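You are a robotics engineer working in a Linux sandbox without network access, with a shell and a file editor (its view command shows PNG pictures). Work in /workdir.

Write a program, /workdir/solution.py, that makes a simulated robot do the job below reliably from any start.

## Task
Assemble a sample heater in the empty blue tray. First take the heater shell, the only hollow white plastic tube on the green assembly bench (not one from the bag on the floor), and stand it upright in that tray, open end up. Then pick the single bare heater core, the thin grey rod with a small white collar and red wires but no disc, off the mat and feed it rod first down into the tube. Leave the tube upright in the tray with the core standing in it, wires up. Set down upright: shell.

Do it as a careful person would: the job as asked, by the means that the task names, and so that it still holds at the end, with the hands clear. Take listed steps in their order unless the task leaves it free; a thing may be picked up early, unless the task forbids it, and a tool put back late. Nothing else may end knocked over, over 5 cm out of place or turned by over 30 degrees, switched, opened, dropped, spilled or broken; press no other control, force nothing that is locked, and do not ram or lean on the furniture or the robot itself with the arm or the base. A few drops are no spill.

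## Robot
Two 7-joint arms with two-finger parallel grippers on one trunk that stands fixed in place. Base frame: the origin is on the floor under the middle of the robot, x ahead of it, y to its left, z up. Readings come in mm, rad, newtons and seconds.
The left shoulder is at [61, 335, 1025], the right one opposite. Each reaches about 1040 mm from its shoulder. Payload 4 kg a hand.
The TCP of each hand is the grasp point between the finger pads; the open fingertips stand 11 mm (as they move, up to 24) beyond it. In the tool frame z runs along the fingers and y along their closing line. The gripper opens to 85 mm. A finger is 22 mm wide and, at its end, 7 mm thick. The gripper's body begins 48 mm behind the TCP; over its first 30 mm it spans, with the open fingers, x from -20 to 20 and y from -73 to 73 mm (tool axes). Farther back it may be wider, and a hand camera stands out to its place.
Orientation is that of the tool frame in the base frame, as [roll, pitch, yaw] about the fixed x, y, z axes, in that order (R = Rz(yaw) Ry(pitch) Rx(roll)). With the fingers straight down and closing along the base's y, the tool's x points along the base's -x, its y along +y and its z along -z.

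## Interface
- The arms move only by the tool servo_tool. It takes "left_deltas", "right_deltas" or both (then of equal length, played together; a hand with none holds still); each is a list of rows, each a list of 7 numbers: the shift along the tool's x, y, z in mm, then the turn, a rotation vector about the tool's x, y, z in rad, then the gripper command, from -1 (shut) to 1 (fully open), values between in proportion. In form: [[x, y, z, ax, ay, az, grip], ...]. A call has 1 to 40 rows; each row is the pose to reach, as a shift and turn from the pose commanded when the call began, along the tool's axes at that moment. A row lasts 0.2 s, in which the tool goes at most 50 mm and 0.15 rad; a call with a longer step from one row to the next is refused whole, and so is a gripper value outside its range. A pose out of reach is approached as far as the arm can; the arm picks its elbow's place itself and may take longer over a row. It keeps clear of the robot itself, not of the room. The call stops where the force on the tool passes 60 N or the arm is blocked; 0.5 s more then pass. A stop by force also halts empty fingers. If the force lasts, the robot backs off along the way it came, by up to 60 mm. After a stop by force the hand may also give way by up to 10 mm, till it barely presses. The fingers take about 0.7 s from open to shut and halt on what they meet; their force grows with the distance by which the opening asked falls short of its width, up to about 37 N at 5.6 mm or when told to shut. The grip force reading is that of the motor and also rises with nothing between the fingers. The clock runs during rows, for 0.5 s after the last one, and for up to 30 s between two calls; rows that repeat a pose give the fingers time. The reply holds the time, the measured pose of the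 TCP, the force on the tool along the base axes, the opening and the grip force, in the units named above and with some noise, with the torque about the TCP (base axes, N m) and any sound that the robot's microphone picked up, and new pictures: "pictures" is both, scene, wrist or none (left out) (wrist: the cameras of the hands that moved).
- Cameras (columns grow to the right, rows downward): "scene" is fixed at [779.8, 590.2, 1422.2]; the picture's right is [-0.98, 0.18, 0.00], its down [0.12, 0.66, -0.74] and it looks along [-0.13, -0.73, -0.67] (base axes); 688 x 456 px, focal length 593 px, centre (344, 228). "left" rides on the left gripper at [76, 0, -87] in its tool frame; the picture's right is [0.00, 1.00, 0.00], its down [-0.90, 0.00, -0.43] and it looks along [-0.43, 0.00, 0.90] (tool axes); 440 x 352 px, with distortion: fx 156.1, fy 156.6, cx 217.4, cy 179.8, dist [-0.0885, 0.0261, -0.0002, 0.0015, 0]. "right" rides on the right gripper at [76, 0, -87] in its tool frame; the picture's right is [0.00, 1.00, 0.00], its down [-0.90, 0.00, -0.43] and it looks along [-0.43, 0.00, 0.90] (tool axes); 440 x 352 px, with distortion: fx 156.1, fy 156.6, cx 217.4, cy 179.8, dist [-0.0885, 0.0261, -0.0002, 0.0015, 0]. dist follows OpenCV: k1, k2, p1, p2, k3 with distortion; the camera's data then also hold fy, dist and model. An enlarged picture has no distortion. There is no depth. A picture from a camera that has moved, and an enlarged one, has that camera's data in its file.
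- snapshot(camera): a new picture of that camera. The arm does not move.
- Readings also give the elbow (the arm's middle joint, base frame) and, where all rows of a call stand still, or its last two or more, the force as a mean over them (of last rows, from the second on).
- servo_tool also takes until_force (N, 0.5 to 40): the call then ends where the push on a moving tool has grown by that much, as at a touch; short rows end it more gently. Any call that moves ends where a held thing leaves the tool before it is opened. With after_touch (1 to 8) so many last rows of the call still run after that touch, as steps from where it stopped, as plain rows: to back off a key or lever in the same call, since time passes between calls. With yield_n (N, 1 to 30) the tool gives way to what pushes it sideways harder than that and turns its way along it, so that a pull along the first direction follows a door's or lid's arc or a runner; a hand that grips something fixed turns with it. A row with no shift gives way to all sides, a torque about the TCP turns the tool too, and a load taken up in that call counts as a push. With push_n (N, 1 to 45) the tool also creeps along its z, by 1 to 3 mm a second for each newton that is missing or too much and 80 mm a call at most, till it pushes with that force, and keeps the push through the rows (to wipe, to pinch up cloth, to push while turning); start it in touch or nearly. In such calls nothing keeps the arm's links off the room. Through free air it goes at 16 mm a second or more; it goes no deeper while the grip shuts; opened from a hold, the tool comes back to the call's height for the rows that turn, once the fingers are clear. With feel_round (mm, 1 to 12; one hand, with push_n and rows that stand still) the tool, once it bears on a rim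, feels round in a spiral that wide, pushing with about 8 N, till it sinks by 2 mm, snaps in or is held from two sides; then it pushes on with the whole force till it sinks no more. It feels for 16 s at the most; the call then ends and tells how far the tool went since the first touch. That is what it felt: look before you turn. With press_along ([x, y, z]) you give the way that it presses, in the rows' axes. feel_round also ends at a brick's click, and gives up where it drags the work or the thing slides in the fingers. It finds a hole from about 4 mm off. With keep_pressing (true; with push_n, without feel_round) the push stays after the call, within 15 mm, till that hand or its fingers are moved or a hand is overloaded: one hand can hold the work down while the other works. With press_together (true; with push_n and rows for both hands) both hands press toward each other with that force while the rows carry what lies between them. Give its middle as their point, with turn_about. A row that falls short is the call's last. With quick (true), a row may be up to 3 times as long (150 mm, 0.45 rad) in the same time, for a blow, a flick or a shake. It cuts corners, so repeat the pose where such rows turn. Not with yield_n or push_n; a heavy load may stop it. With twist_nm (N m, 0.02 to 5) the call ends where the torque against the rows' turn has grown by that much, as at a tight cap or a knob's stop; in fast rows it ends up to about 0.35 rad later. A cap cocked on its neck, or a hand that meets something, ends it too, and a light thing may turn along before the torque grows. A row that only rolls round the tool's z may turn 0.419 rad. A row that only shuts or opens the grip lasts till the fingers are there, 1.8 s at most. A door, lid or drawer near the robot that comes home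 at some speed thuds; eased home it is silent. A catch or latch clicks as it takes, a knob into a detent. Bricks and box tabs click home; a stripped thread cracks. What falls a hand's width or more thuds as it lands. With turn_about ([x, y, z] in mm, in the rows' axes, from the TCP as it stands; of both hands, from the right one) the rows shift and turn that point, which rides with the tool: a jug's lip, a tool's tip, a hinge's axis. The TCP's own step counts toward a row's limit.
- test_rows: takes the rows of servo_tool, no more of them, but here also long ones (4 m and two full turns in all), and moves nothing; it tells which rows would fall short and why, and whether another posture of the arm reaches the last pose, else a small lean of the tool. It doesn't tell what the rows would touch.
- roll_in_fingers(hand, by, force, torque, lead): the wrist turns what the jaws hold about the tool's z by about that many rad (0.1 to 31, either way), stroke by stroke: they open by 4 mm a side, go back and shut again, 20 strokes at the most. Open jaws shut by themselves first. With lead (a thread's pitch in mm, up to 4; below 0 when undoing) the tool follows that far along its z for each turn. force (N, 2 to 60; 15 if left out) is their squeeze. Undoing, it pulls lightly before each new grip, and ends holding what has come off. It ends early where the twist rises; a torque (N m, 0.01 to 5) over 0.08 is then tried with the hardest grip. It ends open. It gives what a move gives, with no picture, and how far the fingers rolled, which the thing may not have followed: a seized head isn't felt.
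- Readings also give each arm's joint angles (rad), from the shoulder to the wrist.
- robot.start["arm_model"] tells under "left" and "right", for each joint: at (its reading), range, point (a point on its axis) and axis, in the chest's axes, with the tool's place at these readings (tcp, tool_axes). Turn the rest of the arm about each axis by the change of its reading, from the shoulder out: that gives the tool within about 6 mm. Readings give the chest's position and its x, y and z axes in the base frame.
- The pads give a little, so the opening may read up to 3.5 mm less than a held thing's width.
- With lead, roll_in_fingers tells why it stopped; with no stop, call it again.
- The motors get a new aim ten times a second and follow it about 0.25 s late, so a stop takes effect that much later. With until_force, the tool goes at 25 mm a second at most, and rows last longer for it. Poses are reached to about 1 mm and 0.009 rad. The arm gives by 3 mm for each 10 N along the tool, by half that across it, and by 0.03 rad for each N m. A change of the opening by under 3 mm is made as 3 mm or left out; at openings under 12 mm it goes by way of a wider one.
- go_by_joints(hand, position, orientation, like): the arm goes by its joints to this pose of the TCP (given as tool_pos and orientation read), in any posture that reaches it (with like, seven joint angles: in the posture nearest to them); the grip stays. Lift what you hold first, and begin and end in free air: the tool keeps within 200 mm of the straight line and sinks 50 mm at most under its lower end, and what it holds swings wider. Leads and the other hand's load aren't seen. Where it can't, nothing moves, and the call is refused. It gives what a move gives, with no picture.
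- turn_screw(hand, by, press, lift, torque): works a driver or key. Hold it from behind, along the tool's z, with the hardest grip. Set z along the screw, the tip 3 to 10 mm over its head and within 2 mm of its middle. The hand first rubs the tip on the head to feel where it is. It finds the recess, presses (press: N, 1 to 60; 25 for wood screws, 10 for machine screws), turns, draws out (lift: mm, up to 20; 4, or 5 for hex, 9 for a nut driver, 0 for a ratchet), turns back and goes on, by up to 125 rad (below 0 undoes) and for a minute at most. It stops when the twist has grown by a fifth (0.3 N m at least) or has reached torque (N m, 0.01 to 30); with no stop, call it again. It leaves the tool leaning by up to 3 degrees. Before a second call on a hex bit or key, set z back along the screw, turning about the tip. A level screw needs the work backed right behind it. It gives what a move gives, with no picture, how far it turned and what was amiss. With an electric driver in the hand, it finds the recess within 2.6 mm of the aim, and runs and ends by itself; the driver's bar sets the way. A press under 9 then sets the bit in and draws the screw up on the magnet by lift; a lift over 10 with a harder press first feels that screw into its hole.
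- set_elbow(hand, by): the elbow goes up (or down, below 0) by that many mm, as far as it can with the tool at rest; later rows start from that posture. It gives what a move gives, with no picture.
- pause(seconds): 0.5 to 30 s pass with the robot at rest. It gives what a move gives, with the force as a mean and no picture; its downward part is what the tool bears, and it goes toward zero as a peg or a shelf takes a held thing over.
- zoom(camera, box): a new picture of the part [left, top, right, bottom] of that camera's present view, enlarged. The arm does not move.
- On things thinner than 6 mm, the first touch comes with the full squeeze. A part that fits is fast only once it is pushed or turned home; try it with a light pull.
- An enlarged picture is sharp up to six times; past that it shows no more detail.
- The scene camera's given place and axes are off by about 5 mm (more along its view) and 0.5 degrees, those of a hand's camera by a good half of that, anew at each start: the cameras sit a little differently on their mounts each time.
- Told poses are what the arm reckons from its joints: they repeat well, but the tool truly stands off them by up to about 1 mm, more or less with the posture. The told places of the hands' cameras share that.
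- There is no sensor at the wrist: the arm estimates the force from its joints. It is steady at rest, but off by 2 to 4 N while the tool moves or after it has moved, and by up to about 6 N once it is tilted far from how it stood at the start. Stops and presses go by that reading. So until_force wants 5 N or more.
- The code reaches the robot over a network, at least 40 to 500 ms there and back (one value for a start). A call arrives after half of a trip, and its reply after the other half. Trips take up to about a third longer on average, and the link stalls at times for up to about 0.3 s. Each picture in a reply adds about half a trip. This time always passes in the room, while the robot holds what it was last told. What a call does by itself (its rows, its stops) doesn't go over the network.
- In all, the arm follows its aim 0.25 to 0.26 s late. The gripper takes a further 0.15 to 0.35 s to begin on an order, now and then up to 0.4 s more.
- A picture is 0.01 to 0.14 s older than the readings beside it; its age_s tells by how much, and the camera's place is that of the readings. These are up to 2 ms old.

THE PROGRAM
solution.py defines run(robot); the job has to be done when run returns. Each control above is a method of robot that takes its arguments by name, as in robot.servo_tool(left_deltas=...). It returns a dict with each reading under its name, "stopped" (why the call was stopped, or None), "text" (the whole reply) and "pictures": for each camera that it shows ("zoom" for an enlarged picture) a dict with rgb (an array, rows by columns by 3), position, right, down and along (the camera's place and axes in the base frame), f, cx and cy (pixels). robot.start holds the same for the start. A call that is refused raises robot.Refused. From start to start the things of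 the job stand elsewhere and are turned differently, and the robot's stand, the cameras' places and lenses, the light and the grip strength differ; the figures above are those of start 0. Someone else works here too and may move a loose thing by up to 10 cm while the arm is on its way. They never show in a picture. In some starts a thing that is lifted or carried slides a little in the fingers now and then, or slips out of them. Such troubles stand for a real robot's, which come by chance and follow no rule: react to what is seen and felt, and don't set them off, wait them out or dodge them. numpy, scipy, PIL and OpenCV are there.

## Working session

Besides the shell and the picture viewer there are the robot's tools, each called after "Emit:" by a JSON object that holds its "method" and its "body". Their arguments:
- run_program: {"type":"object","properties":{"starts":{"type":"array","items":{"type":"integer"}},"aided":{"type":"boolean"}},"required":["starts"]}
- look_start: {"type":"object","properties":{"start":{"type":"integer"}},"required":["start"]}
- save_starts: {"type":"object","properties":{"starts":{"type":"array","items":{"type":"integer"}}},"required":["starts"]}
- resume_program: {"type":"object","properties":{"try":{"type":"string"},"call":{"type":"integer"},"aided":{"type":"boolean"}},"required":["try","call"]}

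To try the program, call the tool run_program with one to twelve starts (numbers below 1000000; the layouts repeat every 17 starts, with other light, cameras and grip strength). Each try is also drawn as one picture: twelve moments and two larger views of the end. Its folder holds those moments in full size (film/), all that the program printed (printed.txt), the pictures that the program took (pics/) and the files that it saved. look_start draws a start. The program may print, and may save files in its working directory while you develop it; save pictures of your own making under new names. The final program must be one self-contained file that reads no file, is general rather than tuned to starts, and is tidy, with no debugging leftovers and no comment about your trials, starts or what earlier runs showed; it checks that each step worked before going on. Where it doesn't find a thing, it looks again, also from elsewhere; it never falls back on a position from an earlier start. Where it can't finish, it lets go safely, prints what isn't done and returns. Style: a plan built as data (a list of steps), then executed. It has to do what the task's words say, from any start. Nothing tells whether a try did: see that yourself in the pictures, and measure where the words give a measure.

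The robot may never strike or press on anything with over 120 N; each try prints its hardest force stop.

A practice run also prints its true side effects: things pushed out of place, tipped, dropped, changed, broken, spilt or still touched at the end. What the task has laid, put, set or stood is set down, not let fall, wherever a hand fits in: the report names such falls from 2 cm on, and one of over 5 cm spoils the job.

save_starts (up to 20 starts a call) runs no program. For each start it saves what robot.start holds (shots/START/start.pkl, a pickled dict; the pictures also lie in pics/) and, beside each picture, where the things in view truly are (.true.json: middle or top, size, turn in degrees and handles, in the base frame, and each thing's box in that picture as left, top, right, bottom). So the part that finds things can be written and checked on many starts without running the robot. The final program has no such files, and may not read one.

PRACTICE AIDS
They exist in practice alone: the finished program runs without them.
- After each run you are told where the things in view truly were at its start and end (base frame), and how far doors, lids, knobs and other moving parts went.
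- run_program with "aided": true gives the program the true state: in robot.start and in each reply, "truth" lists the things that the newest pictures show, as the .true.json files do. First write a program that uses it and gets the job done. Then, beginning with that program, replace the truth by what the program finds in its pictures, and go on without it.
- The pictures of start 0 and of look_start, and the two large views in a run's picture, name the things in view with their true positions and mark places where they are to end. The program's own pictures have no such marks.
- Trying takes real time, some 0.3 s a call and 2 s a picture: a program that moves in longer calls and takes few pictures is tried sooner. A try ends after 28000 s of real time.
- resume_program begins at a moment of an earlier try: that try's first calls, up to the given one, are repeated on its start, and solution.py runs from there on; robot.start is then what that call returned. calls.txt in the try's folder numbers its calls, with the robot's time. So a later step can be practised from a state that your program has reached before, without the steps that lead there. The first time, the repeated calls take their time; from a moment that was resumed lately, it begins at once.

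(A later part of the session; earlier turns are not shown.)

```bash
cd /workdir && cat build.sh && wc -l src/* && cat src/main.py | sed -n 1,480p
```

```text
#!/bin/bash
cd /workdir
if [ "$1" = final ]; then cp src/main.py solution.py; else cat src/main.py src/hooks.py "$@" > solution.py; fi
python3 -c "import solution" && echo built
   52 src/hooks.py
  959 src/main.py
 1011 total
"""Stand the heater shell in the empty blue tray and feed the bare heater core into it.

The right hand does the work; the left one lends its camera for a view from the side.
Lengths are in mm, angles in rad, places in the base frame. The job is the list PLAN at the end.
"""
from dataclasses import dataclass
from itertools import product
from typing import Callable, NamedTuple, Optional

import cv2
import numpy as np
from scipy.spatial.transform import Rotation

UP = np.array([0., 0., 1.])

MAT_Z, TRAY_FLOOR_Z = 750., 753.
WORK_MIDDLE, WORK_HALF = np.array([820., -90., MAT_Z]), 300.
SHELL_RADIUS, SHELL_LENGTH = 10.25, 50.

SHOULDER = np.array([60., 335., 1025.])
WRIST_TO_TCP, REACH, MAX_ROLL = 310., 722., 3.
FINGER_CORNER = np.array([-11., 0., 24.3])
TRAVEL_Z, SWING_Z = 860., 930.
POSTURES = {"left": [-.4, .3, -.3, 1.9, .6, .6, -1.], "right": [0., .4, -.3, 1.9, .2, .2, .2]}

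CLOSE = 20.
ROUNDS = 8


class Setback(Exception):
    """A step did not work out."""


# ---------------------------------------------------------------- geometry

def unit(v):
    return v / (np.linalg.norm(v, axis=-1, keepdims=True) + 1e-9)


def level(angle):
    """The level unit vector(s) with that bearing."""
    return np.stack([np.cos(angle), np.sin(angle), np.zeros_like(angle)], -1)


def bearing(v):
    return np.arctan2(v[1], v[0])


def wrap(angle):
    return (angle + np.pi) % (2 * np.pi) - np.pi


def apart(a, b):
    """Distance as seen from above."""
    return np.linalg.norm((a - b)[..., :2], axis=-1)


def at_height(point, z):
    return np.array([point[0], point[1], z])


def span(half, step):
    count = round(half / step)
    return np.arange(-count, count + 1) * step


def grid(*axes):
    return np.stack(np.meshgrid(*axes, indexing="ij"), -1).reshape(-1, len(axes))


class Pose(NamedTuple):
    """A tool pose with level jaws: the fingers lean from straight down toward the azimuth."""
    position: np.ndarray
    azimuth: float
    lean: float

    @property
    def frame(self):
        ahead, c, s = level(self.azimuth), np.cos(self.lean), np.sin(self.lean)
        x, z = ahead * c + UP * s, ahead * s - UP * c
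        return np.column_stack([x, np.cross(z, x), z])

    @property
    def wrist(self):
        return self.position - WRIST_TO_TCP * self.frame[:, 2]

    def shifted(self, shift):
        return self._replace(position=self.position + shift)

    def backed_off(self):
        return self.shifted(20 * UP - 60 * self.frame[:, 2])


def pose_with(tool_point, target, azimuth, lean):
    """The pose that brings a point given in the tool frame to the target."""
    pose = Pose(target, azimuth, lean)
    return pose.shifted(-pose.frame @ tool_point)


def hand_outline(opening):
    """Points on the fingers, the gripper's body and its camera, in the tool frame."""
    def slab(xs, ys, zs):
        return grid(*(np.linspace(a, b, int((b - a) / 12) + 2) for a, b in (xs, ys, zs)))
    inner = opening / 2
    finger = np.concatenate([slab((-11, 11), (inner, inner + 8), (0, 23)),
                             slab((-12, 12), (inner, inner + 22), (-25, -10)),
                             slab((-20, 20), (0, inner + 35), (-78, -40))])
    return np.concatenate([finger, finger * [1, -1, 1], slab((-55, -40), (-17, 17), (-120, -85)),
                           slab((76, 100), (-40, 40), (-130, -90)), slab((-46, 46), (-46, 46), (-140, -130))])


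class Box(NamedTuple):
    """A blue thing with a rectangular top: the tray or the lidded tub."""
    half: tuple
    top: float
    centre: Optional[np.ndarray] = None
    yaw: float = 0.

    def inset(self, points):
        """How far the points lie inside the outline; negative outside."""
        local = (points - self.centre) @ level(self.yaw + np.array([0, np.pi / 2])).T
        return (np.array(self.half) - np.abs(local)).min(-1)


class Part(NamedTuple):
    """The shell's middle or the core's collar, and the direction of the end that must go down."""
    point: np.ndarray
    axis: np.ndarray

    @property
    def upright(self):
        return self.axis[2] < -.7


TRAY, TUB = Box((142.5, 107.5), 786.), Box((49., 49.), 803.)


# ---------------------------------------------------------------- pictures

class View:
    """An undistorted picture that can be read at places in the room."""

    def __init__(self, picture, eye_shift):
        self.rgb = picture["rgb"].astype(np.float32)
        self.eye = np.asarray(picture["position"], float) + eye_shift
        self.axes = np.column_stack([picture[k] for k in ("right", "down", "along")])
        self.focal, self.middle = picture["f"], np.array([picture["cx"], picture["cy"]]) - .5
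        self.layers = {}

    def project(self, points):
        local = (points - self.eye) @ self.axes
        return self.middle + self.focal * local[..., :2] / np.maximum(local[..., 2:], 1.)

    def shows(self, points):
        pixels = self.project(points)
        return np.all((pixels >= 1) & (pixels <= np.array(self.rgb.shape[1::-1]) - 2), -1)

    def scale(self, point):
        """Pixels to the mm at that place."""
        return self.focal / max((point - self.eye) @ self.axes[:, 2], 50.)

    def blur_for(self, point, slack):
        """The blur, in pixels, that forgives a miss of `slack` mm at that place."""
        return round(max(.6, slack * self.scale(point)), 1)

    def blurred(self, blur):
        if blur not in self.layers:
            self.layers[blur] = cv2.GaussianBlur(self.rgb, (0, 0), blur)
        return self.layers[blur]

    def edges(self, blur, faint):
        """Edge directions as double angles, near full length where contrast passes `faint`."""
        if (blur, faint) not in self.layers:
            gain = np.hypot(blur, 1.) * .31
            gx, gy = (cv2.Sobel(self.blurred(blur), -1, i, 1 - i) * gain for i in (1, 0))
            xx, yy, xy = (gx * gx).sum(-1), (gy * gy).sum(-1), (gx * gy).sum(-1)
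            self.layers[blur, faint] = np.dstack([yy - xx, -2 * xy]) / (xx + yy + faint ** 2)[..., None]
        return self.layers[blur, faint]

    @staticmethod
    def sample(layer, pixels):
        flat = pixels.reshape(-1, 2).astype(np.float32)
        rows = np.pad(flat, ((0, -len(flat) % 1024), (0, 0))).reshape(-1, 1024, 2)
        values = cv2.remap(layer, rows, None, cv2.INTER_LINEAR).reshape(-1, layer.shape[2])
        return values[:len(flat)].reshape(*pixels.shape[:-1], -1)

    def colours(self, points, blur=.6):
        return self.sample(self.blurred(blur), self.project(points))

    def edge_match(self, points, tangents, blur, faint):
        """From -1 to 1: whether an edge runs along each tangent at each point."""
        pixels = self.project(points)
        run = unit(self.project(points + .1 * tangents) - pixels)
        edge = self.sample(self.edges(blur, faint), pixels)
        return edge[..., 0] * (run[..., 0] ** 2 - run[..., 1] ** 2) + edge[..., 1] * 2 * run[..., 0] * run[..., 1]


def in_batches(match, trials):
    return np.concatenate([match(trials[i:i + 4000]) for i in range(0, len(trials), 4000)])


def best_fit(match, guess, *steps):
    """The best match on a grid of steps round the guess, and its score."""
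    trials = guess + grid(*steps)
    scores = in_batches(match, trials)
    best = trials[scores.argmax()]
    near = np.all(np.abs(trials - best) <= [4.1 * np.ptp(s) / max(len(s) - 1, 1) for s in steps], 1)
    weights = near * np.exp((scores - scores.max()) / .005)
    return weights @ trials / weights.sum(), scores.max()


def soft(value, half_at):
    return value / (np.abs(value) + half_at)


def blend(marks):
    """One score out of several marks; the weakest counts most."""
    return .5 * marks.mean(0) + .5 * marks.min(0)


def fit_pads(view, position, frame, opening):
    """Where a hand camera truly sits, from where it sees its own pads: (shift of the eye, score)."""
    sides = grid([0., 5.], np.linspace(-14, 17, 8), [0.], [1.])
    ends = grid(np.linspace(.8, 4.2, 4), [-16., 19.], [1.], [0.])
    y, z, run_y, run_z = np.concatenate([sides, ends]).T
    y = opening / 2 + 1.5 + y
    points = np.concatenate([np.column_stack([np.full_like(y, 11), s * y, z]) for s in (-1, 1)])
    tangents = np.tile(np.column_stack([0 * y, run_y, run_z]), (2, 1))
    points, tangents = position + points @ frame.T, tangents @ frame.T
    sight = unit(position - view.eye)
    axes = np.stack([frame[:, 1], np.cross(sight, frame[:, 1]), sight])

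    def match(slack, faint):
        blur = view.blur_for(position, slack)
        return lambda shifts: view.edge_match(points - (shifts @ axes)[:, None], tangents, blur, faint).mean(1)

    shift, _ = best_fit(match(.5, 30), np.zeros(3), span(9, .6), span(9, .6), span(9, 1.5))
    shift, score = best_fit(match(.25, 60), shift, span(1.2, .12), span(1.2, .12), span(3, .3))
    return shift @ axes, score


def fit_box(views, box, middle, half):
    """Find a blue rectangle of the box's size, blue inside as well: (box, score)."""
    def outline(trials, inset):
        a, b = np.array(box.half) - inset
        run = np.linspace(-.8, .8, 10)
        local = np.concatenate([grid(run * a, [-b, b]), grid([-a, a], run * b)])
        along, across = level(trials[:, 2:]), level(trials[:, 2:] + np.pi / 2)
        centres = np.insert(trials[:, None, :2], 2, box.top, axis=2)
        return (centres + local[:, :1] * along + local[:, 1:] * across,
                np.where(np.arange(40)[:, None] < 20, along, across))

    def contrast(view, trials, margin):
        rings = [outline(trials, inset)[0] for inset in (margin, -margin, .6 * box.half[1])]
        inner, outer, floor = (np.clip(12 * (c[..., 2] - c[..., 1]) / (c[..., 2] + 40) - .7, 0, 1)
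                               for c in map(view.colours, rings))
        return ((inner - outer) * view.shows(rings[1])).mean(1) * (.75 + .25 * floor.mean(1))

    def rough(trials):
        return np.mean([contrast(view, trials, 22) for view in views], 0)

    def fine(trials):
        rims = sum(view.edge_match(*outline(trials, inset), 1., 25).mean(1) for view in views for inset in (0, 11))
        return rims + sum(contrast(view, trials, 6) for view in views)

    place, score = best_fit(rough, at_height(middle, 0), span(half, 20), span(half, 20), np.arange(0, np.pi, .157))
    place, _ = best_fit(fine, place, span(36, 3), span(36, 3), span(.24, .03))
    return box._replace(centre=at_height(place, box.top), yaw=place[2]), score


def shell_match(view, centres, axes, slack, faint):
    """How well the outline of a tube shows: its near end, half of its far end and both sides."""
    sight = view.eye - centres
    axes = axes * np.where((sight * axes).sum(-1, keepdims=True) < 0, -1, 1)
    side = unit(np.cross(axes, sight))[:, None]
    front, axes = np.cross(side, axes[:, None]), axes[:, None]
    ring, run = np.arange(16) * np.pi / 8, np.linspace(-21, 21, 8)
    angle = np.concatenate([ring, np.linspace(-1.2, 1.2, 7), np.full(8, 1.52), np.full(8, -1.52)])[:, None]
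    height = np.concatenate([np.full(16, SHELL_LENGTH / 2), np.full(7, -SHELL_LENGTH / 2), run, run])[:, None]
    radius = SHELL_RADIUS - np.pad(.8 * (np.cos(ring) > .1), (0, 23))[:, None]
    points = centres[:, None] + radius * (np.cos(angle) * front + np.sin(angle) * side) + height * axes
    tangents = np.where(np.arange(39)[:, None] < 23, np.cos(angle) * side - np.sin(angle) * front, axes)
    match = view.edge_match(points, tangents, view.blur_for(centres.mean(0), slack), faint)
    return .7 * match.mean(1) + .3 * np.min([m.mean(1) for m in np.split(match, [16, 23, 31], 1)], 0)


def fit_standing_shell(view, floor, half):
    """Find the shell upright within `half` of a place on the floor: (part, score)."""
    def match(slack, faint):
        return lambda centres: shell_match(view, centres, np.tile(UP, (len(centres), 1)), slack, faint)

    centre, score = best_fit(match(.8, 25), floor + UP * SHELL_LENGTH / 2, span(half, 1.5), span(half, 1.5), [0.])
    centre, _ = best_fit(match(.35, 70), centre, span(2.5, .25), span(2.5, .25), [0.])
    return Part(centre, -UP), score


def openness(view, end, outward):
    """From -1 to 1: how much darker an end of the shell is within its rim than on the rim."""
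    side = unit(np.cross(outward, view.eye - end))
    turn = np.arange(16)[:, None] * np.pi / 8
    ring = np.cos(turn) * side + np.sin(turn) * np.cross(side, outward)
    rim, bore = (view.colours(end + np.array(radii)[:, None, None] * ring).mean(-1)
                 for radii in ([9., 9.5, 10., 10.5], [6., 7.5]))
    return np.median(soft(rim.max(0) - bore.mean(0), 20))


def fit_lying_shell(view, floor, half):
    """Find the shell on its side within `half` of a place on the floor: (part, score)."""
    def match(slack, faint):
        return lambda trials: shell_match(view, trials[:, :3], level(trials[:, 3]), slack, faint)

    place = np.append(floor + UP * SHELL_RADIUS, 0)
    place, _ = best_fit(match(2., 25), place, span(half, 4), span(half, 4), [0.], np.arange(0, np.pi, .2))
    place, score = best_fit(match(.8, 25), place, span(6, 1), span(6, 1), [0.], span(.2, .025))
    centre, axis = place[:3], level(place[3])
    facing = axis * np.sign(axis @ (view.eye - centre))
    is_open = openness(view, centre + facing * SHELL_LENGTH / 2, facing) > .4
    return Part(centre, -facing if is_open else facing), score


def fit_shells(view, floor, half):
    """The best standing and the best lying shell: [(part, score)], best first."""
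    standing, lying = fit_standing_shell(view, floor, half), fit_lying_shell(view, floor, half)
    return [standing, lying] if standing[1] > lying[1] - .05 else [lying, standing]


def core_marks(view, collars, axes, slack):
    """Marks from 0 to 1 for: a rod, a wire, the wire being red, a white collar, no disc."""
    blur = view.blur_for(collars.mean(0), slack)
    gap = 1.5 + 1.6 * blur / view.scale(collars.mean(0))
    side = unit(np.cross(axes, view.eye - collars))[:, None]

    def colours(along, across):
        local = grid(along, across)
        return view.colours(collars[:, None] + local[:, :1] * axes[:, None] + local[:, 1:] * side, blur)

    def line(along):
        middle = colours(along, [0.])
        a, b = middle - colours(along, [-gap]), middle - colours(along, [gap])
        contrast = 2 * (a * b).sum(-1) / ((a * a).sum(-1) + (b * b).sum(-1) + 600)
        return contrast.clip(0).mean(1), middle[..., 0] - middle[..., 1]

    rod, rod_redness = line(np.linspace(7, 43, 10))
    wire, wire_redness = line(np.linspace(-7, -25, 7))
    red = soft(wire_redness - np.median(rod_redness, 1, keepdims=True).clip(5), 10).mean(1)
    white = colours([-2., 2.], [-2., 2.]).min(-1)
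    collar = soft(white - colours([-8., 8.], [-2.6, 2.6]).min(-1), 15).min(1)
    beside = colours(span(12, 1.), [-6.7, 6.7]).min(-1).reshape(len(collars), -1, 2).min(2)
    ground = np.median(beside, 1)
    bare = 1 - 1.5 * (beside.max(1) - ground) / np.maximum(white.mean(1) - ground, 5)
    return np.stack([rod, wire, red, collar, bare]).clip(0)


def fit_lying_cores(view, floor, half):
    """Try the core's shape at the small white spots within `half`: [(part, score)], best first."""
    def match(slack):
        return lambda trials: blend(core_marks(view, trials[:, :3], level(trials[:, 3]), slack))

    offsets = span(half + 15, 1.5)
    points = floor + grid(offsets, offsets, [3.])
    white = view.colours(points).min(-1).reshape(len(offsets), -1)
    spot = cv2.GaussianBlur(white, (0, 0), 1.3) - cv2.medianBlur(white.astype(np.uint8), 15)
    peaks = np.flatnonzero((spot == cv2.dilate(spot, np.ones((7, 7)))).ravel() & view.shows(points))
    peaks = peaks[np.argsort(-spot.ravel()[peaks])[:int(half / 4) + 5]]
    fits = [best_fit(match(.9), np.append(points[i], 0), span(1.5, 1.5), span(1.5, 1.5), [0.], span(np.pi, .06))
            for i in peaks]
    fits = [best_fit(match(.5), place, span(2.4, .4), span(2.4, .4), [0.], span(.09, .015))
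            for place, _ in sorted(fits, key=lambda fit: -fit[1])[:4]]
    return [(Part(place[:3], level(place[3])), score) for place, score in sorted(fits, key=lambda fit: -fit[1])]


def fit_upright_core(view, guess, across, rod_shows):
    """Find a core that points down near the guess, shifted and tilted along `across`: (part, score)."""
    def parts(trials):
        axes = unit(guess.axis + trials[..., 1:2] * across)
        return Part(guess.point + trials[..., :1] * across + trials[..., 2:] * axes, axes)

    def match(slack):
        return lambda trials: blend(core_marks(view, *parts(trials), slack)[0 if rod_shows else 1:3])

    shift, tilt, slide = (14, .7, 16) if rod_shows else (9, .3, 8)
    place, _ = best_fit(match(.7), np.zeros(3), span(shift, .8), span(tilt, .025), span(slide, 4))
    place, score = best_fit(match(.4), place, span(1.2, .15), span(.04, .005), span(3, 1.5))
    return parts(place), score


def tiles(middle, half):
    """A square area in parts small enough for a sharp picture each, from the middle outward."""
    count = int(np.ceil(half / 110))
    offsets = grid(*2 * [np.linspace(-1, 1, 2 * count + 1)[1::2] * half], [0.])
    return [(middle + offset, half / count) for offset in sorted(offsets, key=np.linalg.norm)]


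def free_mat(view):
    """Places with nothing but green mat round them."""
    places = WORK_MIDDLE + grid(span(200, 20), span(200, 20), [0.])
    red, green, blue = np.moveaxis(view.colours(places[:, None] + grid(span(50, 10), span(50, 10), [0.])), -1, 0)
    return places[((green > red + 6) & (green > blue - 12)).mean(1) > .95]


# ---------------------------------------------------------------- the robot

class Arm:
    """One arm, its gripper and the camera on it."""

    def __init__(self, robot, side):
        self.robot, self.side = robot, side
        self.shoulder = SHOULDER * [1, 1 if side == "left" else -1, 1]
        self.read(robot.start)
        self.opening = self.width
        self.lens = robot.start["pictures"][side]
        self.eye = self.frame.T @ (np.asarray(self.lens["position"]) - self.position)
        self.eye_axes = self.frame.T @ np.column_stack([self.lens[k] for k in ("right", "down", "along")])
        self.eye_error = np.zeros(3)

    def read(self, reply):
        self.position = np.array(reply[f"{self.side}_tool_pos"], float)
        self.frame = Rotation.from_euler("xyz", reply[f"{self.side}_orientation"]).as_matrix()
        self.width = reply[f"{self.side}_gripper_width"]
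        self.last_joint = reply[f"{self.side}_joint angles"][6]
        self.stopped = reply.get("stopped")

    @property
    def pose(self):
        return Pose(self.position, bearing(self.frame[:, 1]) + np.pi / 2, np.arctan2(self.frame[2, 0], -self.frame[2, 2]))

    def heading(self, point):
        return bearing(point - self.shoulder)

    def roll(self, pose):
        """The pose's azimuth, counted from the way that the arm points."""
        return wrap(pose.azimuth - self.heading(pose.position))

    def stretch(self, pose):
        return np.linalg.norm(pose.wrist - self.shoulder)

    def reaches(self, pose):
        return self.stretch(pose) <= REACH and abs(self.roll(pose)) <= MAX_ROLL

    def is_at(self, pose):
        turn = Rotation.from_matrix(self.frame.T @ pose.frame).magnitude()
        return np.linalg.norm(self.position - pose.position) < 2.5 and turn < .04

    def path(self, goal, step):
        """Poses from here to the goal that keep the wrist in reach and its roll off the joint's end."""
        start = self.pose
        first, last = (self.heading(p.position) + self.roll(p) for p in (start, goal))
        if abs(self.roll(start)) > 2.5 and self.roll(start) * self.last_joint < -3:
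            first += np.copysign(2 * np.pi, self.last_joint)
        turn = np.hypot(last - first, goal.lean - start.lean)
        count = int(max((np.linalg.norm(goal.position - start.position) + 100 * turn) / step, turn / .12)) + 1
        limit = max(REACH - 20, self.stretch(start), self.stretch(goal))
        for share in np.arange(1, count + 1) / count:
            pose = Pose(start.position + share * (goal.position - start.position),
                        first + share * (last - first), start.lean + share * (goal.lean - start.lean))
            out = pose.wrist - self.shoulder
            excess = np.hypot(*out[:2]) - np.sqrt(max(limit ** 2 - out[2] ** 2, 0))
            yield pose.shifted(-max(excess, 0) * level(bearing(out)))

    def servo(self, rows, **options):
        grip = float(np.clip(self.opening / 42.5 - 1, -1, 1))
        deltas = [[*map(float, row), grip] for row in rows]
        self.read(self.robot.servo_tool(**{f"{self.side}_deltas": deltas}, **options))

    def move_toward(self, goal, step, **options):
        rows = [[*self.frame.T @ (pose.position - self.position),
                 *Rotation.from_matrix(self.frame.T @ pose.frame).as_rotvec()] for pose in self.path(goal, step)]
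        self.servo(rows[:40], **options)

    def move(self, goal, step=30, **options):
        """Go to the pose; False if the arm's joints don't let it get there."""
        for _ in range(3):
            self.move_toward(goal, step, **options)
            if self.is_at(goal):
                return True
            if self.stopped:
                raise Setback(f"the {self.side} arm stopped: {self.stopped}")
        return False

    def rise(self, z):
```

```bash
cd /workdir && sed -n 481,1000p src/main.py; cat src/hooks.py
```

```text
        if self.position[2] < z - 10:
            self.move_toward(self.pose._replace(position=at_height(self.position, z)), 20)

    def swing(self, goal, **options):
        """Go to a pose high over the bench by the joints; False if there is no such way."""
        self.rise(SWING_Z)
        try:
            self.read(self.robot.go_by_joints(hand=self.side, position=goal.position.tolist(), **options,
                                              orientation=Rotation.from_matrix(goal.frame).as_euler("xyz").tolist()))
        except self.robot.Refused:
            return False
        return True

    def go(self, goal, step=30):
        """Go to a pose in free air, by way of another posture if need be."""
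        if self.move(goal, step):
            return
        above = at_height(goal.position, max(goal.position[2], SWING_Z)) - 40 * level(self.heading(goal.position))
        if not (self.swing(goal._replace(position=above)) and self.move(goal, step)):
            raise Setback(f"the {self.side} arm fell short")

    def unwind(self, goal):
        """Go to the pose in the posture that leaves the wrist the most room to roll."""
        if not self.swing(goal, like=POSTURES[self.side]):
            self.go(goal)
            self.swing(goal, like=POSTURES[self.side])

    def grip(self, opening):
        self.opening = opening
        self.servo([np.zeros(6)])

    def look(self, point, radius):
        """An enlarged picture that shows about `radius` round the point."""
        local = (self.frame.T @ (point - self.position) - self.eye) @ self.eye_axes
        depth = max(local[2], 30.)
        slope = local[:2] / depth
        bend = np.polyval([self.lens["dist"][1], self.lens["dist"][0], 1], slope @ slope)
        middle = np.array([self.lens["cx"], self.lens["cy"]]) + self.lens["f"] * bend * slope
        size = np.array(self.lens["rgb"].shape[1::-1], float)
        half = size * np.clip(self.lens["f"] * radius / depth / size[1], 1 / 12, 1 / 2)
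        middle = np.clip(middle, half, size - half)
        reply = self.robot.zoom(camera=self.side, box=[*map(float, middle - half), *map(float, middle + half)])
        return View(reply["pictures"]["zoom"], self.frame @ self.eye_error)

    def calibrate(self):
        view = self.look(self.position, 42)
        shift, score = fit_pads(view, self.position, self.frame, self.width)
        if score > .45:
            self.eye_error = self.eye_error + self.frame.T @ shift


# ---------------------------------------------------------------- the job

@dataclass(frozen=True)
class Kind:
    """How a kind of part is recognised and gripped."""
    name: str
    fit: Callable         # (view, floor, half) -> [(part, score)], best first
    sure: float           # the score that a close look must pass
    opening: float        # of the jaws on their way to it
    squeeze: float        # the opening asked for, to hold it
    widths: tuple         # between which the jaws halt on a good grip
    least_width: float    # under which the jaws are empty
    lift: float


SHELL = Kind("shell", fit_shells, sure=.55, opening=50, squeeze=18, widths=(19, 24), least_width=19, lift=60)
CORE = Kind("core", fit_lying_cores, sure=.67, opening=26, squeeze=0, widths=(4, 9), least_width=.6, lift=100)

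LOOKOUT = Pose(np.array([570., -150., 950.]), .17, .7)
LEFT_LOOKOUT = Pose(np.array([540., 360., 1000.]), -.9, .85)


class Grasp(NamedTuple):
    pose: Pose
    opening: float
    usable: bool          # whether the hand can bring the part upright from it


class Held(NamedTuple):
    kind: Kind
    part: Part            # in the tool frame
    origin: np.ndarray    # the place on the floor that it was taken from
    grasp: Grasp
    height: float         # of the part's point over the floor, as it was taken


class Job:
    """What is known about the bench, and the actions that the plan is made of."""

    def __init__(self, robot):
        self.right, self.left = Arm(robot, "right"), Arm(robot, "left")
        self.tray = self.tub = self.held = None
        self.parts = {}
        self.free_places = np.zeros((0, 3))
        self.tried = []

    # ------------------------------------------------------------ what holds

    def shell_stands_in_tray(self):
        shell = self.parts.get(SHELL)
        return (shell is not None and shell.upright and self.tray.inset(shell.point) > 40
                and apart(shell.point, self.right.shoulder) < 900)

    def core_stands_in_shell(self):
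        return self.shell_stands_in_tray() and CORE in self.parts and self.parts[CORE].upright

    def floor(self, point):
        return at_height(point, TRAY_FLOOR_Z if self.tray.inset(point) > 0 else MAT_Z)

    def intrusion(self, pose, opening, kind):
        """How deep the hand would be in the tray's wall, the tub, the bench or, for the core, the shell."""
        points = pose.position + hand_outline(opening) @ pose.frame.T
        z = points[:, 2]
        inset = self.tray.inset(points)
        wall = np.interp(z, [TRAY_FLOOR_Z, TRAY.top], [30, 18])
        depths = [MAT_Z - z, np.minimum(TRAY.top + 4 - z, np.minimum(inset + 6, wall - inset))]
        if self.tub:
            depths.append(np.minimum(TUB.top + 4 - z, self.tub.inset(points) + 6))
        if kind is CORE and SHELL in self.parts:
            middle = self.parts[SHELL].point
            depths.append(2 * np.minimum(middle[2] + 30 - z, 28 - apart(points, middle)))
        return max(np.max(depths), 0)

    # ------------------------------------------------------------ looking

    def lookouts(self, kind=None):
        """Bring the right hand to one place after another; gives the area to search from each."""
        known = [self.parts[kind].point] if kind in self.parts else []
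        known += [self.tray.centre] if self.tray else []
        around = list(WORK_MIDDLE + grid([-90, 90], [-160, 160], [0.]))
        self.travel(LOOKOUT)
        yield WORK_MIDDLE, WORK_HALF
        for place, turn in [*product(known, (-.6, .6)), *product(around, (0.,))]:
            azimuth = self.right.heading(place) + turn
            pose = Pose(at_height(place - 150 * level(azimuth), 900), azimuth, .8)
            if self.right.reaches(pose):
                self.travel(pose)
                yield place, 160

    def see_tray(self, middle, half):
        views = [arm.look(middle, half + 170) for arm in (self.left, self.right)]
        tray, score = fit_box(views, TRAY, middle, half)
        if score > .42:
            self.tray = tray
        return score > .42

    def see(self, kind, middle, half):
        """Look for a part within `half` of a place, at last closely, and note it; None if it doesn't show."""
        for place, size in tiles(middle, half):
            floor = self.floor(place)
            for part, score in kind.fit(self.right.look(floor + 10 * UP, size + 45), floor, size):
                if size > CLOSE and score > .6 * kind.sure and self.see(kind, part.point, CLOSE):
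                    return self.parts[kind]
                if size <= CLOSE and score > kind.sure:
                    self.parts[kind] = part
                    return part
        return None

    def see_again(self, kind):
        place = self.parts[kind].point
        return self.see(kind, place, CLOSE) or self.see(kind, place, 110)

    def see_core_in_shell(self, arm):
        """Whether the shell stands and a red wire rises out of its mouth; notes the core if so."""
        middle = self.parts[SHELL].point
        view = arm.look(middle + 15 * UP, 55)
        shell, shell_score = fit_standing_shell(view, self.floor(middle), CLOSE)
        across = unit(np.cross(UP, view.eye - middle))
        guess = Part(shell.point + (SHELL_LENGTH / 2 - 3) * UP, -UP)
        core, core_score = fit_upright_core(view, guess, across, rod_shows=False)
        if min(shell_score, core_score) < .45:
            return False
        self.parts[CORE] = core
        return True

    # ------------------------------------------------------------ handling

    def travel(self, goal):
        """Move the empty right hand, staying above the things on the bench."""
        arm = self.right
        if arm.is_at(goal):
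            return
        if apart(arm.position, goal.position) > 30 or abs(wrap(arm.pose.azimuth - goal.azimuth)) > .3:
            arm.rise(TRAVEL_Z)
            arm.go(goal._replace(position=at_height(goal.position, max(goal.position[2], TRAVEL_Z))))
        if not arm.is_at(goal):
            arm.go(goal)

    def carry(self, goal, step=30):
        self.right.go(goal, step)
        if self.right.width < self.held.kind.least_width:
            raise Setback(f"the {self.held.kind.name} slipped out of the fingers")

    def grasps(self, kind, part):
        """All ways to take the part, each with what speaks against it."""
        floor = self.floor(part.point)
        if part.upright:
            for turn, lean, opening in product(span(1.5, .25), (.9, .7, 1.05, .5), (kind.opening, 36)):
                azimuth = self.right.heading(floor) + turn
                pose = pose_with(FINGER_CORNER, floor + 19.5 * UP + 4.5 * level(azimuth), azimuth, lean)
                yield Grasp(pose, opening, True), abs(turn) + 3 * abs(lean - .9) + (kind.opening - opening) / 10
            return
        corner = floor + (UP * 1.5 - 4 * part.axis if kind is SHELL else UP * .2)
        for end, skew, lean in product((0, np.pi), span(.8, .2), (.96, .85, .75, 1.05, .6, .45, .3)):
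            pose = pose_with(FINGER_CORNER, corner, bearing(part.axis) + end + skew, lean)
            usable = end == 0 and skew == 0 and lean > .7
            yield Grasp(pose, kind.opening + 25 * abs(skew), usable), 6 * (not usable) + 5 * abs(skew) + 3 * abs(lean - .96)

    def choose_grasp(self, kind, part):
        def cost(grasp, drawback):
            depth = max(self.intrusion(pose, grasp.opening, kind) for pose in (grasp.pose, grasp.pose.backed_off()))
            failures = sum(np.abs(pose.frame - grasp.pose.frame).max() < .05 and apart(pose.position, grasp.pose.position) < 15
                           for pose in self.tried)
            return drawback + 1.5 * depth + .5 * failures ** 2

        options = [(cost(grasp, drawback), grasp) for grasp, drawback in self.grasps(kind, part)
                   if self.right.reaches(grasp.pose)]
        least, grasp = min(options, key=lambda option: option[0], default=(np.inf, None))
        if least > 30:
            raise Setback(f"the hand can't get at the {kind.name}")
        return grasp

    def line_up(self, kind):
        """Bring the open jaws just over the part, looking again at each stage in case it has moved."""
        arm = self.right
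        for _ in range(5):
            expected = self.parts[kind]
            grasp = self.choose_grasp(kind, expected)
            arm.opening = grasp.opening
            self.travel(grasp.pose.backed_off())
            part = self.see_again(kind)
            if not part:
                self.find(kind)
                continue
            if apart(part.point, expected.point) > 12 or part.axis @ expected.axis < .97:
                continue
            grasp = self.choose_grasp(kind, part)
            arm.opening = grasp.opening
            if arm.move(grasp.pose.shifted(25 * UP), 20) and self.still_there(kind):
                return grasp
            arm.move(grasp.pose.backed_off(), 20)
        raise Setback(f"the hand could not line up with the {kind.name}")

    def still_there(self, kind):
        """Whether the part shows between the open fingers where it was last seen."""
        part = self.parts[kind]
        floor = self.floor(part.point)
        view = self.right.look(part.point, 50)
        if kind is CORE:
            fits = fit_lying_cores(view, floor, 8)[:1]
        else:
            fits = [(fit_standing_shell if part.upright else fit_lying_shell)(view, floor, 8)]
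        return any(score > .4 and apart(seen.point, part.point) < 4.5 for seen, score in fits)

    def take(self, kind):
        arm = self.right
        grasp = self.line_up(kind)
        part = self.parts[kind]
        self.tried.append(grasp.pose)
        if not arm.move(grasp.pose, 4, until_force=12):
            raise Setback(f"the hand fell short of the {kind.name}")
        arm.grip(kind.squeeze)
        if not kind.widths[0] <= arm.width <= kind.widths[1]:
            arm.grip(grasp.opening)
            raise Setback(f"the fingers missed the {kind.name}")
        between_pads = np.array([1, 0, 1])
        in_hand = Part(arm.frame.T @ (part.point - arm.position) * between_pads,
                       unit(arm.frame.T @ part.axis * between_pads))
        floor = self.floor(part.point)
        self.held = Held(kind, in_hand, floor, grasp, part.point[2] - floor[2])
        self.carry(grasp.pose.shifted(kind.lift * UP), 20)

    def upright_pose(self, target):
        """The pose in which the held part stands upright with its point at the target."""
        point, axis = self.held.part
        lean = np.arctan2(-axis[0], axis[2])
        roll = 0 if lean > 0 else np.copysign(MAX_ROLL, self.right.roll(self.held.grasp.pose))
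        return pose_with(point, target, self.right.heading(target) + roll, lean)

    def release(self):
        arm, opening = self.right, self.held.grasp.opening
        arm.grip(min(arm.width + 14, opening))
        self.held = None
        arm.grip(opening)
        arm.move(arm.pose.backed_off(), 15)

    def set_down(self, pose):
        """Lower the held part until it is felt to rest near that pose, then let it go."""
        arm = self.right
        self.carry(pose.shifted(22 * UP), 20)
        for _ in range(2):
            arm.move_toward(pose.shifted(-12 * UP), 2, until_force=6)
            if arm.position[2] < pose.position[2] + 4:
                break
        if arm.position[2] > pose.position[2] + 18:
            raise Setback(f"the {self.held.kind.name} did not come down")
        self.release()

    def put_aside(self):
        """Put the held part on free mat as it was taken, but turned so that it is easy to take again."""
        arm = self.right
        kind, in_hand, origin, grasp, height = self.held
        others = [part.point for other, part in self.parts.items() if other is not kind]

        def cost(place, pose):
            axis = pose.frame @ in_hand.axis
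            awkward = abs(wrap(bearing(axis) - arm.heading(place))) if abs(axis[2]) < .7 else 0
            return max(awkward, 1.) + apart(place, origin) / 2000

        options = []
        for place, turn in product([origin, *self.free_places], span(2.2, .1)):
            pose = pose_with(in_hand.point, place + height * UP, arm.heading(place) + turn, grasp.pose.lean)
            if arm.reaches(pose) and all(apart(place, other) > 80 for other in others):
                options.append((cost(place, pose), place, pose))
        clear = (option[1:] for option in sorted(options, key=lambda option: option[0])
                 if not self.intrusion(option[2], grasp.opening, kind))
        place, pose = next(clear, (origin, grasp.pose))
        self.carry(pose.shifted(kind.lift * UP))
        self.parts[kind] = Part(place + height * UP, pose.frame @ in_hand.axis)
        self.set_down(pose)

    def aim_core(self):
        """Bring the rod upright over the shell's mouth, as both hand cameras see it."""
        for distance, turn in ((170, 0), (150, .15), (190, -.15), (160, -.3), (180, .3)):
            expected = self.parts[SHELL].point
            pose = self.upright_pose(expected + 100 * UP)
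            self.carry(pose)
            shell = self.see_again(SHELL)
            if shell and apart(shell.point, expected) > 15:
                self.see_tray(self.tray.centre, 120)
            if not shell or not self.shell_stands_in_tray():
                raise Setback("the shell no longer stands in the tray")
            if apart(shell.point, expected) > 15:
                continue
            sideways = pose.azimuth + np.pi / 2 + turn
            self.left.go(Pose(shell.point + 85 * UP - distance * level(sideways), sideways, .96))
            for _ in range(4):
                self.carry(self.upright_pose(shell.point + 90 * UP), 15)
                miss = self.measure_core(shell)
                if miss is None:
                    break
                if miss < 2:
                    return
        raise Setback("the rod could not be aimed at the shell")

    def measure_core(self, shell):
        """See from the side how the core sits in the fingers; gives how far it is off the shell's axis."""
        arm = self.right
        view = self.left.look(shell.point + 62 * UP, 82)
        seen, score = fit_standing_shell(view, self.floor(shell.point), 20)
        if score < .45:
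            return None
        view.eye += shell.point - seen.point
        point, axis = self.held.part
        guess = Part(arm.position + arm.frame @ point, arm.frame @ axis)
        core, score = fit_upright_core(view, guess, level(arm.pose.azimuth), rod_shows=True)
        if score < .5:
            return None
        self.held = self.held._replace(part=Part(arm.frame.T @ (core.point - arm.position), arm.frame.T @ core.axis))
        return max(apart(core.point + along * core.axis, shell.point) for along in (0, 45))

    # ------------------------------------------------------------ the plan's actions

    def get_ready(self):
        self.left.unwind(LEFT_LOOKOUT)
        self.right.unwind(LOOKOUT)
        self.right.grip(50)
        self.right.calibrate()

    def survey(self):
        view = self.right.look(WORK_MIDDLE, WORK_HALF)
        self.free_places = free_mat(view)
        tub, score = fit_box([view], TUB, WORK_MIDDLE, WORK_HALF)
        self.tub = tub if score > .6 else None
        if not any(self.see_tray(*area) for area in self.lookouts()):
            raise Setback("the empty tray is not to be seen")

    def find(self, kind):
        for area in self.lookouts(kind):
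            in_shell = kind is CORE and self.shell_stands_in_tray() and self.see_core_in_shell(self.right)
            if in_shell or self.see(kind, *area):
                return
        raise Setback(f"the {kind.name} is not to be seen")

    def pick(self, kind):
        for _ in range(4):
            self.take(kind)
            if self.held.grasp.usable:
                return
            self.put_aside()
        raise Setback(f"the {kind.name} could not be turned to suit the hand")

    def stand_shell(self):
        def target():
            place = self.floor(self.tray.centre) + UP * SHELL_LENGTH / 2
            excess = np.clip(apart(place, self.right.shoulder) - 860, 0, 60)
            return place - excess * level(self.right.heading(place))

        for _ in range(4):
            place = target()
            self.carry(self.upright_pose(place + SHELL.lift * UP))
            if not self.see_tray(self.tray.centre, 120):
                raise Setback("the tray is not to be seen")
            if apart(place, target()) < 15:
                break
        self.set_down(self.upright_pose(place))
        if not (self.see(SHELL, place, CLOSE) and self.shell_stands_in_tray()):
            raise Setback("the shell does not stand in the tray")

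    def feed_core(self):
        self.aim_core()
        shell = self.parts[SHELL]
        mouth = shell.point + UP * SHELL_LENGTH / 2
        pose = self.upright_pose(mouth)
        tips = pose.position + (FINGER_CORNER + grid(np.arange(23.), [0.], [0.])) @ pose.frame.T
        over_rim = tips[apart(tips, mouth) < SHELL_RADIUS + 2.5, 2]
        self.carry(pose.shifted(UP * (mouth[2] + 2 - over_rim.min(initial=mouth[2]))), 8)
        self.release()
        if not self.see_core_in_shell(self.left):
            raise Setback("the core does not show in the shell")

    def step_back(self):
        self.left.go(LEFT_LOOKOUT)
        self.travel(LOOKOUT)
        self.see_tray(self.tray.centre, 120)
        shell = self.see_again(SHELL)
        if not (shell and self.shell_stands_in_tray() and self.see_core_in_shell(self.right)):
            raise Setback("the heater does not stand in the tray")

    def let_go(self):
        """After a setback: put down what the hand still holds and draw it back."""
        arm = self.right
        if self.held and arm.width >= self.held.kind.least_width:
            arm.rise(max(TRAVEL_Z, arm.position[2] + 50))
            self.put_aside()
        self.held = None
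        arm.move_toward(arm.pose.backed_off(), 15)


class Step(NamedTuple):
    aim: str
    action: Callable
    arguments: tuple = ()
    unless: Optional[Callable] = None


PLAN = [
    Step("bring both hands to where they see the bench", Job.get_ready),
    Step("find the empty blue tray", Job.survey),
    Step("find the shell", Job.find, (SHELL,)),
    Step("pick the shell up", Job.pick, (SHELL,), unless=Job.shell_stands_in_tray),
    Step("stand the shell upright in the tray", Job.stand_shell, unless=Job.shell_stands_in_tray),
    Step("find the bare core", Job.find, (CORE,)),
    Step("pick the core up", Job.pick, (CORE,), unless=Job.core_stands_in_shell),
    Step("feed the core into the shell", Job.feed_core, unless=Job.core_stands_in_shell),
    Step("take the hands clear and check the heater", Job.step_back),
]


def run(robot):
    """Work through the plan; after a setback, start it anew and skip what already holds."""
    job = Job(robot)
    for _ in range(ROUNDS):
        for index, step in enumerate(PLAN):
            try:
                if not (step.unless and step.unless(job)):
                    step.action(job, *step.arguments)
            except (Setback, robot.Refused) as trouble:
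                print(f"Could not {step.aim}: {trouble}.")
                break
        else:
            print("Done: the shell stands in the tray with the core in it.")
            return
        try:
            job.let_go()
        except (Setback, robot.Refused) as trouble:
            print(f"While letting go: {trouble}.")
    print("Not done: " + "; ".join(step.aim for step in PLAN[index:]) + ".")


# ======== development hooks ========
import time as _time
np.set_printoptions(precision=2, suppress=True, linewidth=250)
_state = dict(n=0, clock=0., truth={})
def _log(*a):
    with open('log.txt', 'a') as f: print('%6.1f #%d' % (_state['clock'], _state['n']), *a, file=f)
def _fmt(x):
    if isinstance(x, View): return 'view'
    if isinstance(x, Part): return 'P(%s %s)' % (x.point.round(1), x.axis.round(2))
    if isinstance(x, Pose): return 'pose(%s %.0f %.0f)' % (x.position.round(1), np.degrees(x.azimuth), np.degrees(x.lean))
    if isinstance(x, Box): return 'box(%s %.0f)' % (None if x.centre is None else x.centre.round(), np.degrees(x.yaw))
    if isinstance(x, Kind): return x.name
    if isinstance(x, Arm): return x.side
    if isinstance(x, Job): return ''
    if isinstance(x, (tuple, list)): return '(' + ' '.join(map(_fmt, x)) + ')'
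    if isinstance(x, (float, np.floating)): return '%.2f' % x
    if isinstance(x, np.ndarray) and x.size > 4: return 'arr%s' % (x.shape,)
    return str(x)
def _wrap(f, name, before=False):
    def g(*a, **k):
        if before: _log('>', name, _fmt(a))
        t = _time.process_time(); r = f(*a, **k)
        if not before: _log('   ', name, _fmt(a), '->', _fmt(r), 'cpu %.1f' % (_time.process_time() - t))
        return r
    return g
for _n in ('fit_pads', 'fit_box', 'fit_standing_shell', 'fit_lying_shell', 'fit_lying_cores', 'fit_upright_core', 'free_mat', 'openness'):
    globals()[_n] = _wrap(globals()[_n], _n)
for _k, _f in ((SHELL, fit_shells), (CORE, fit_lying_cores)): object.__setattr__(_k, 'fit', _f)
for _n in ('choose_grasp', 'measure_core', 'still_there'): setattr(Job, _n, _wrap(getattr(Job, _n), _n))
for _n in ('take', 'put_aside', 'set_down', 'release', 'let_go', 'aim_core'): setattr(Job, _n, _wrap(getattr(Job, _n), _n, True))
PLAN = [s._replace(action=_wrap(s.action, s.aim.upper(), True)) for s in PLAN]
class _Spy:
    def __init__(self, robot): self.r = robot; self.start = robot.start; self.Refused = robot.Refused
    def __getattr__(self, name):
        def call(**k):
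            try: r = getattr(self.r, name)(**k)
            except self.r.Refused as e: _log('REFUSED', name, e); raise
            _state['n'] += 1; _state['clock'] = r.get('clock', _state['clock'])
            side = k.get('hand') or ('left' if 'left_deltas' in k else 'right')
            if side + '_tool_pos' in r:
                odd = [x for x in r['text'].split('\n') if 'reach' in x or 'sound' in x or 'hear' in x]
                _log(' ', name[:5], side, len(k.get(side + '_deltas', ())), r[side + '_tool_pos'], 'F', r[side + '_force'], 'w', r[side + '_gripper_width'], 'q', np.array(r[side + '_joint angles']), r['stopped'] or '', odd or '')
            elif name == 'zoom':
                T = {t['name'][-5:]: (t['centre'], t['yaw'], t.get('tilt')) for t in r.get('truth', ()) if t.get('centre', [9999])[0] < 1130 and t['name'] in ('plastic shell', 'wired heater core', 'spare tray')}
                _state['truth'].update(T); _log('  zoom', k['camera'], 'x%.1f' % (440 / (k['box'][2] - k['box'][0])), T or '')
            return r
        return call
_run = run
def run(robot):
    _run(_Spy(robot))
```

```bash
cd /workdir && ./build.sh && ls runs | tail -20
```

```text
built
008_start103
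008_start104
008_start105
008_start106
008_start107
008_start11
009_start200
010_start200
011_start201
011_start202
011_start203
011_start204
011_start205
011_start206
011_start207
011_start208
011_start209
011_start210
011_start211
011_start212
```

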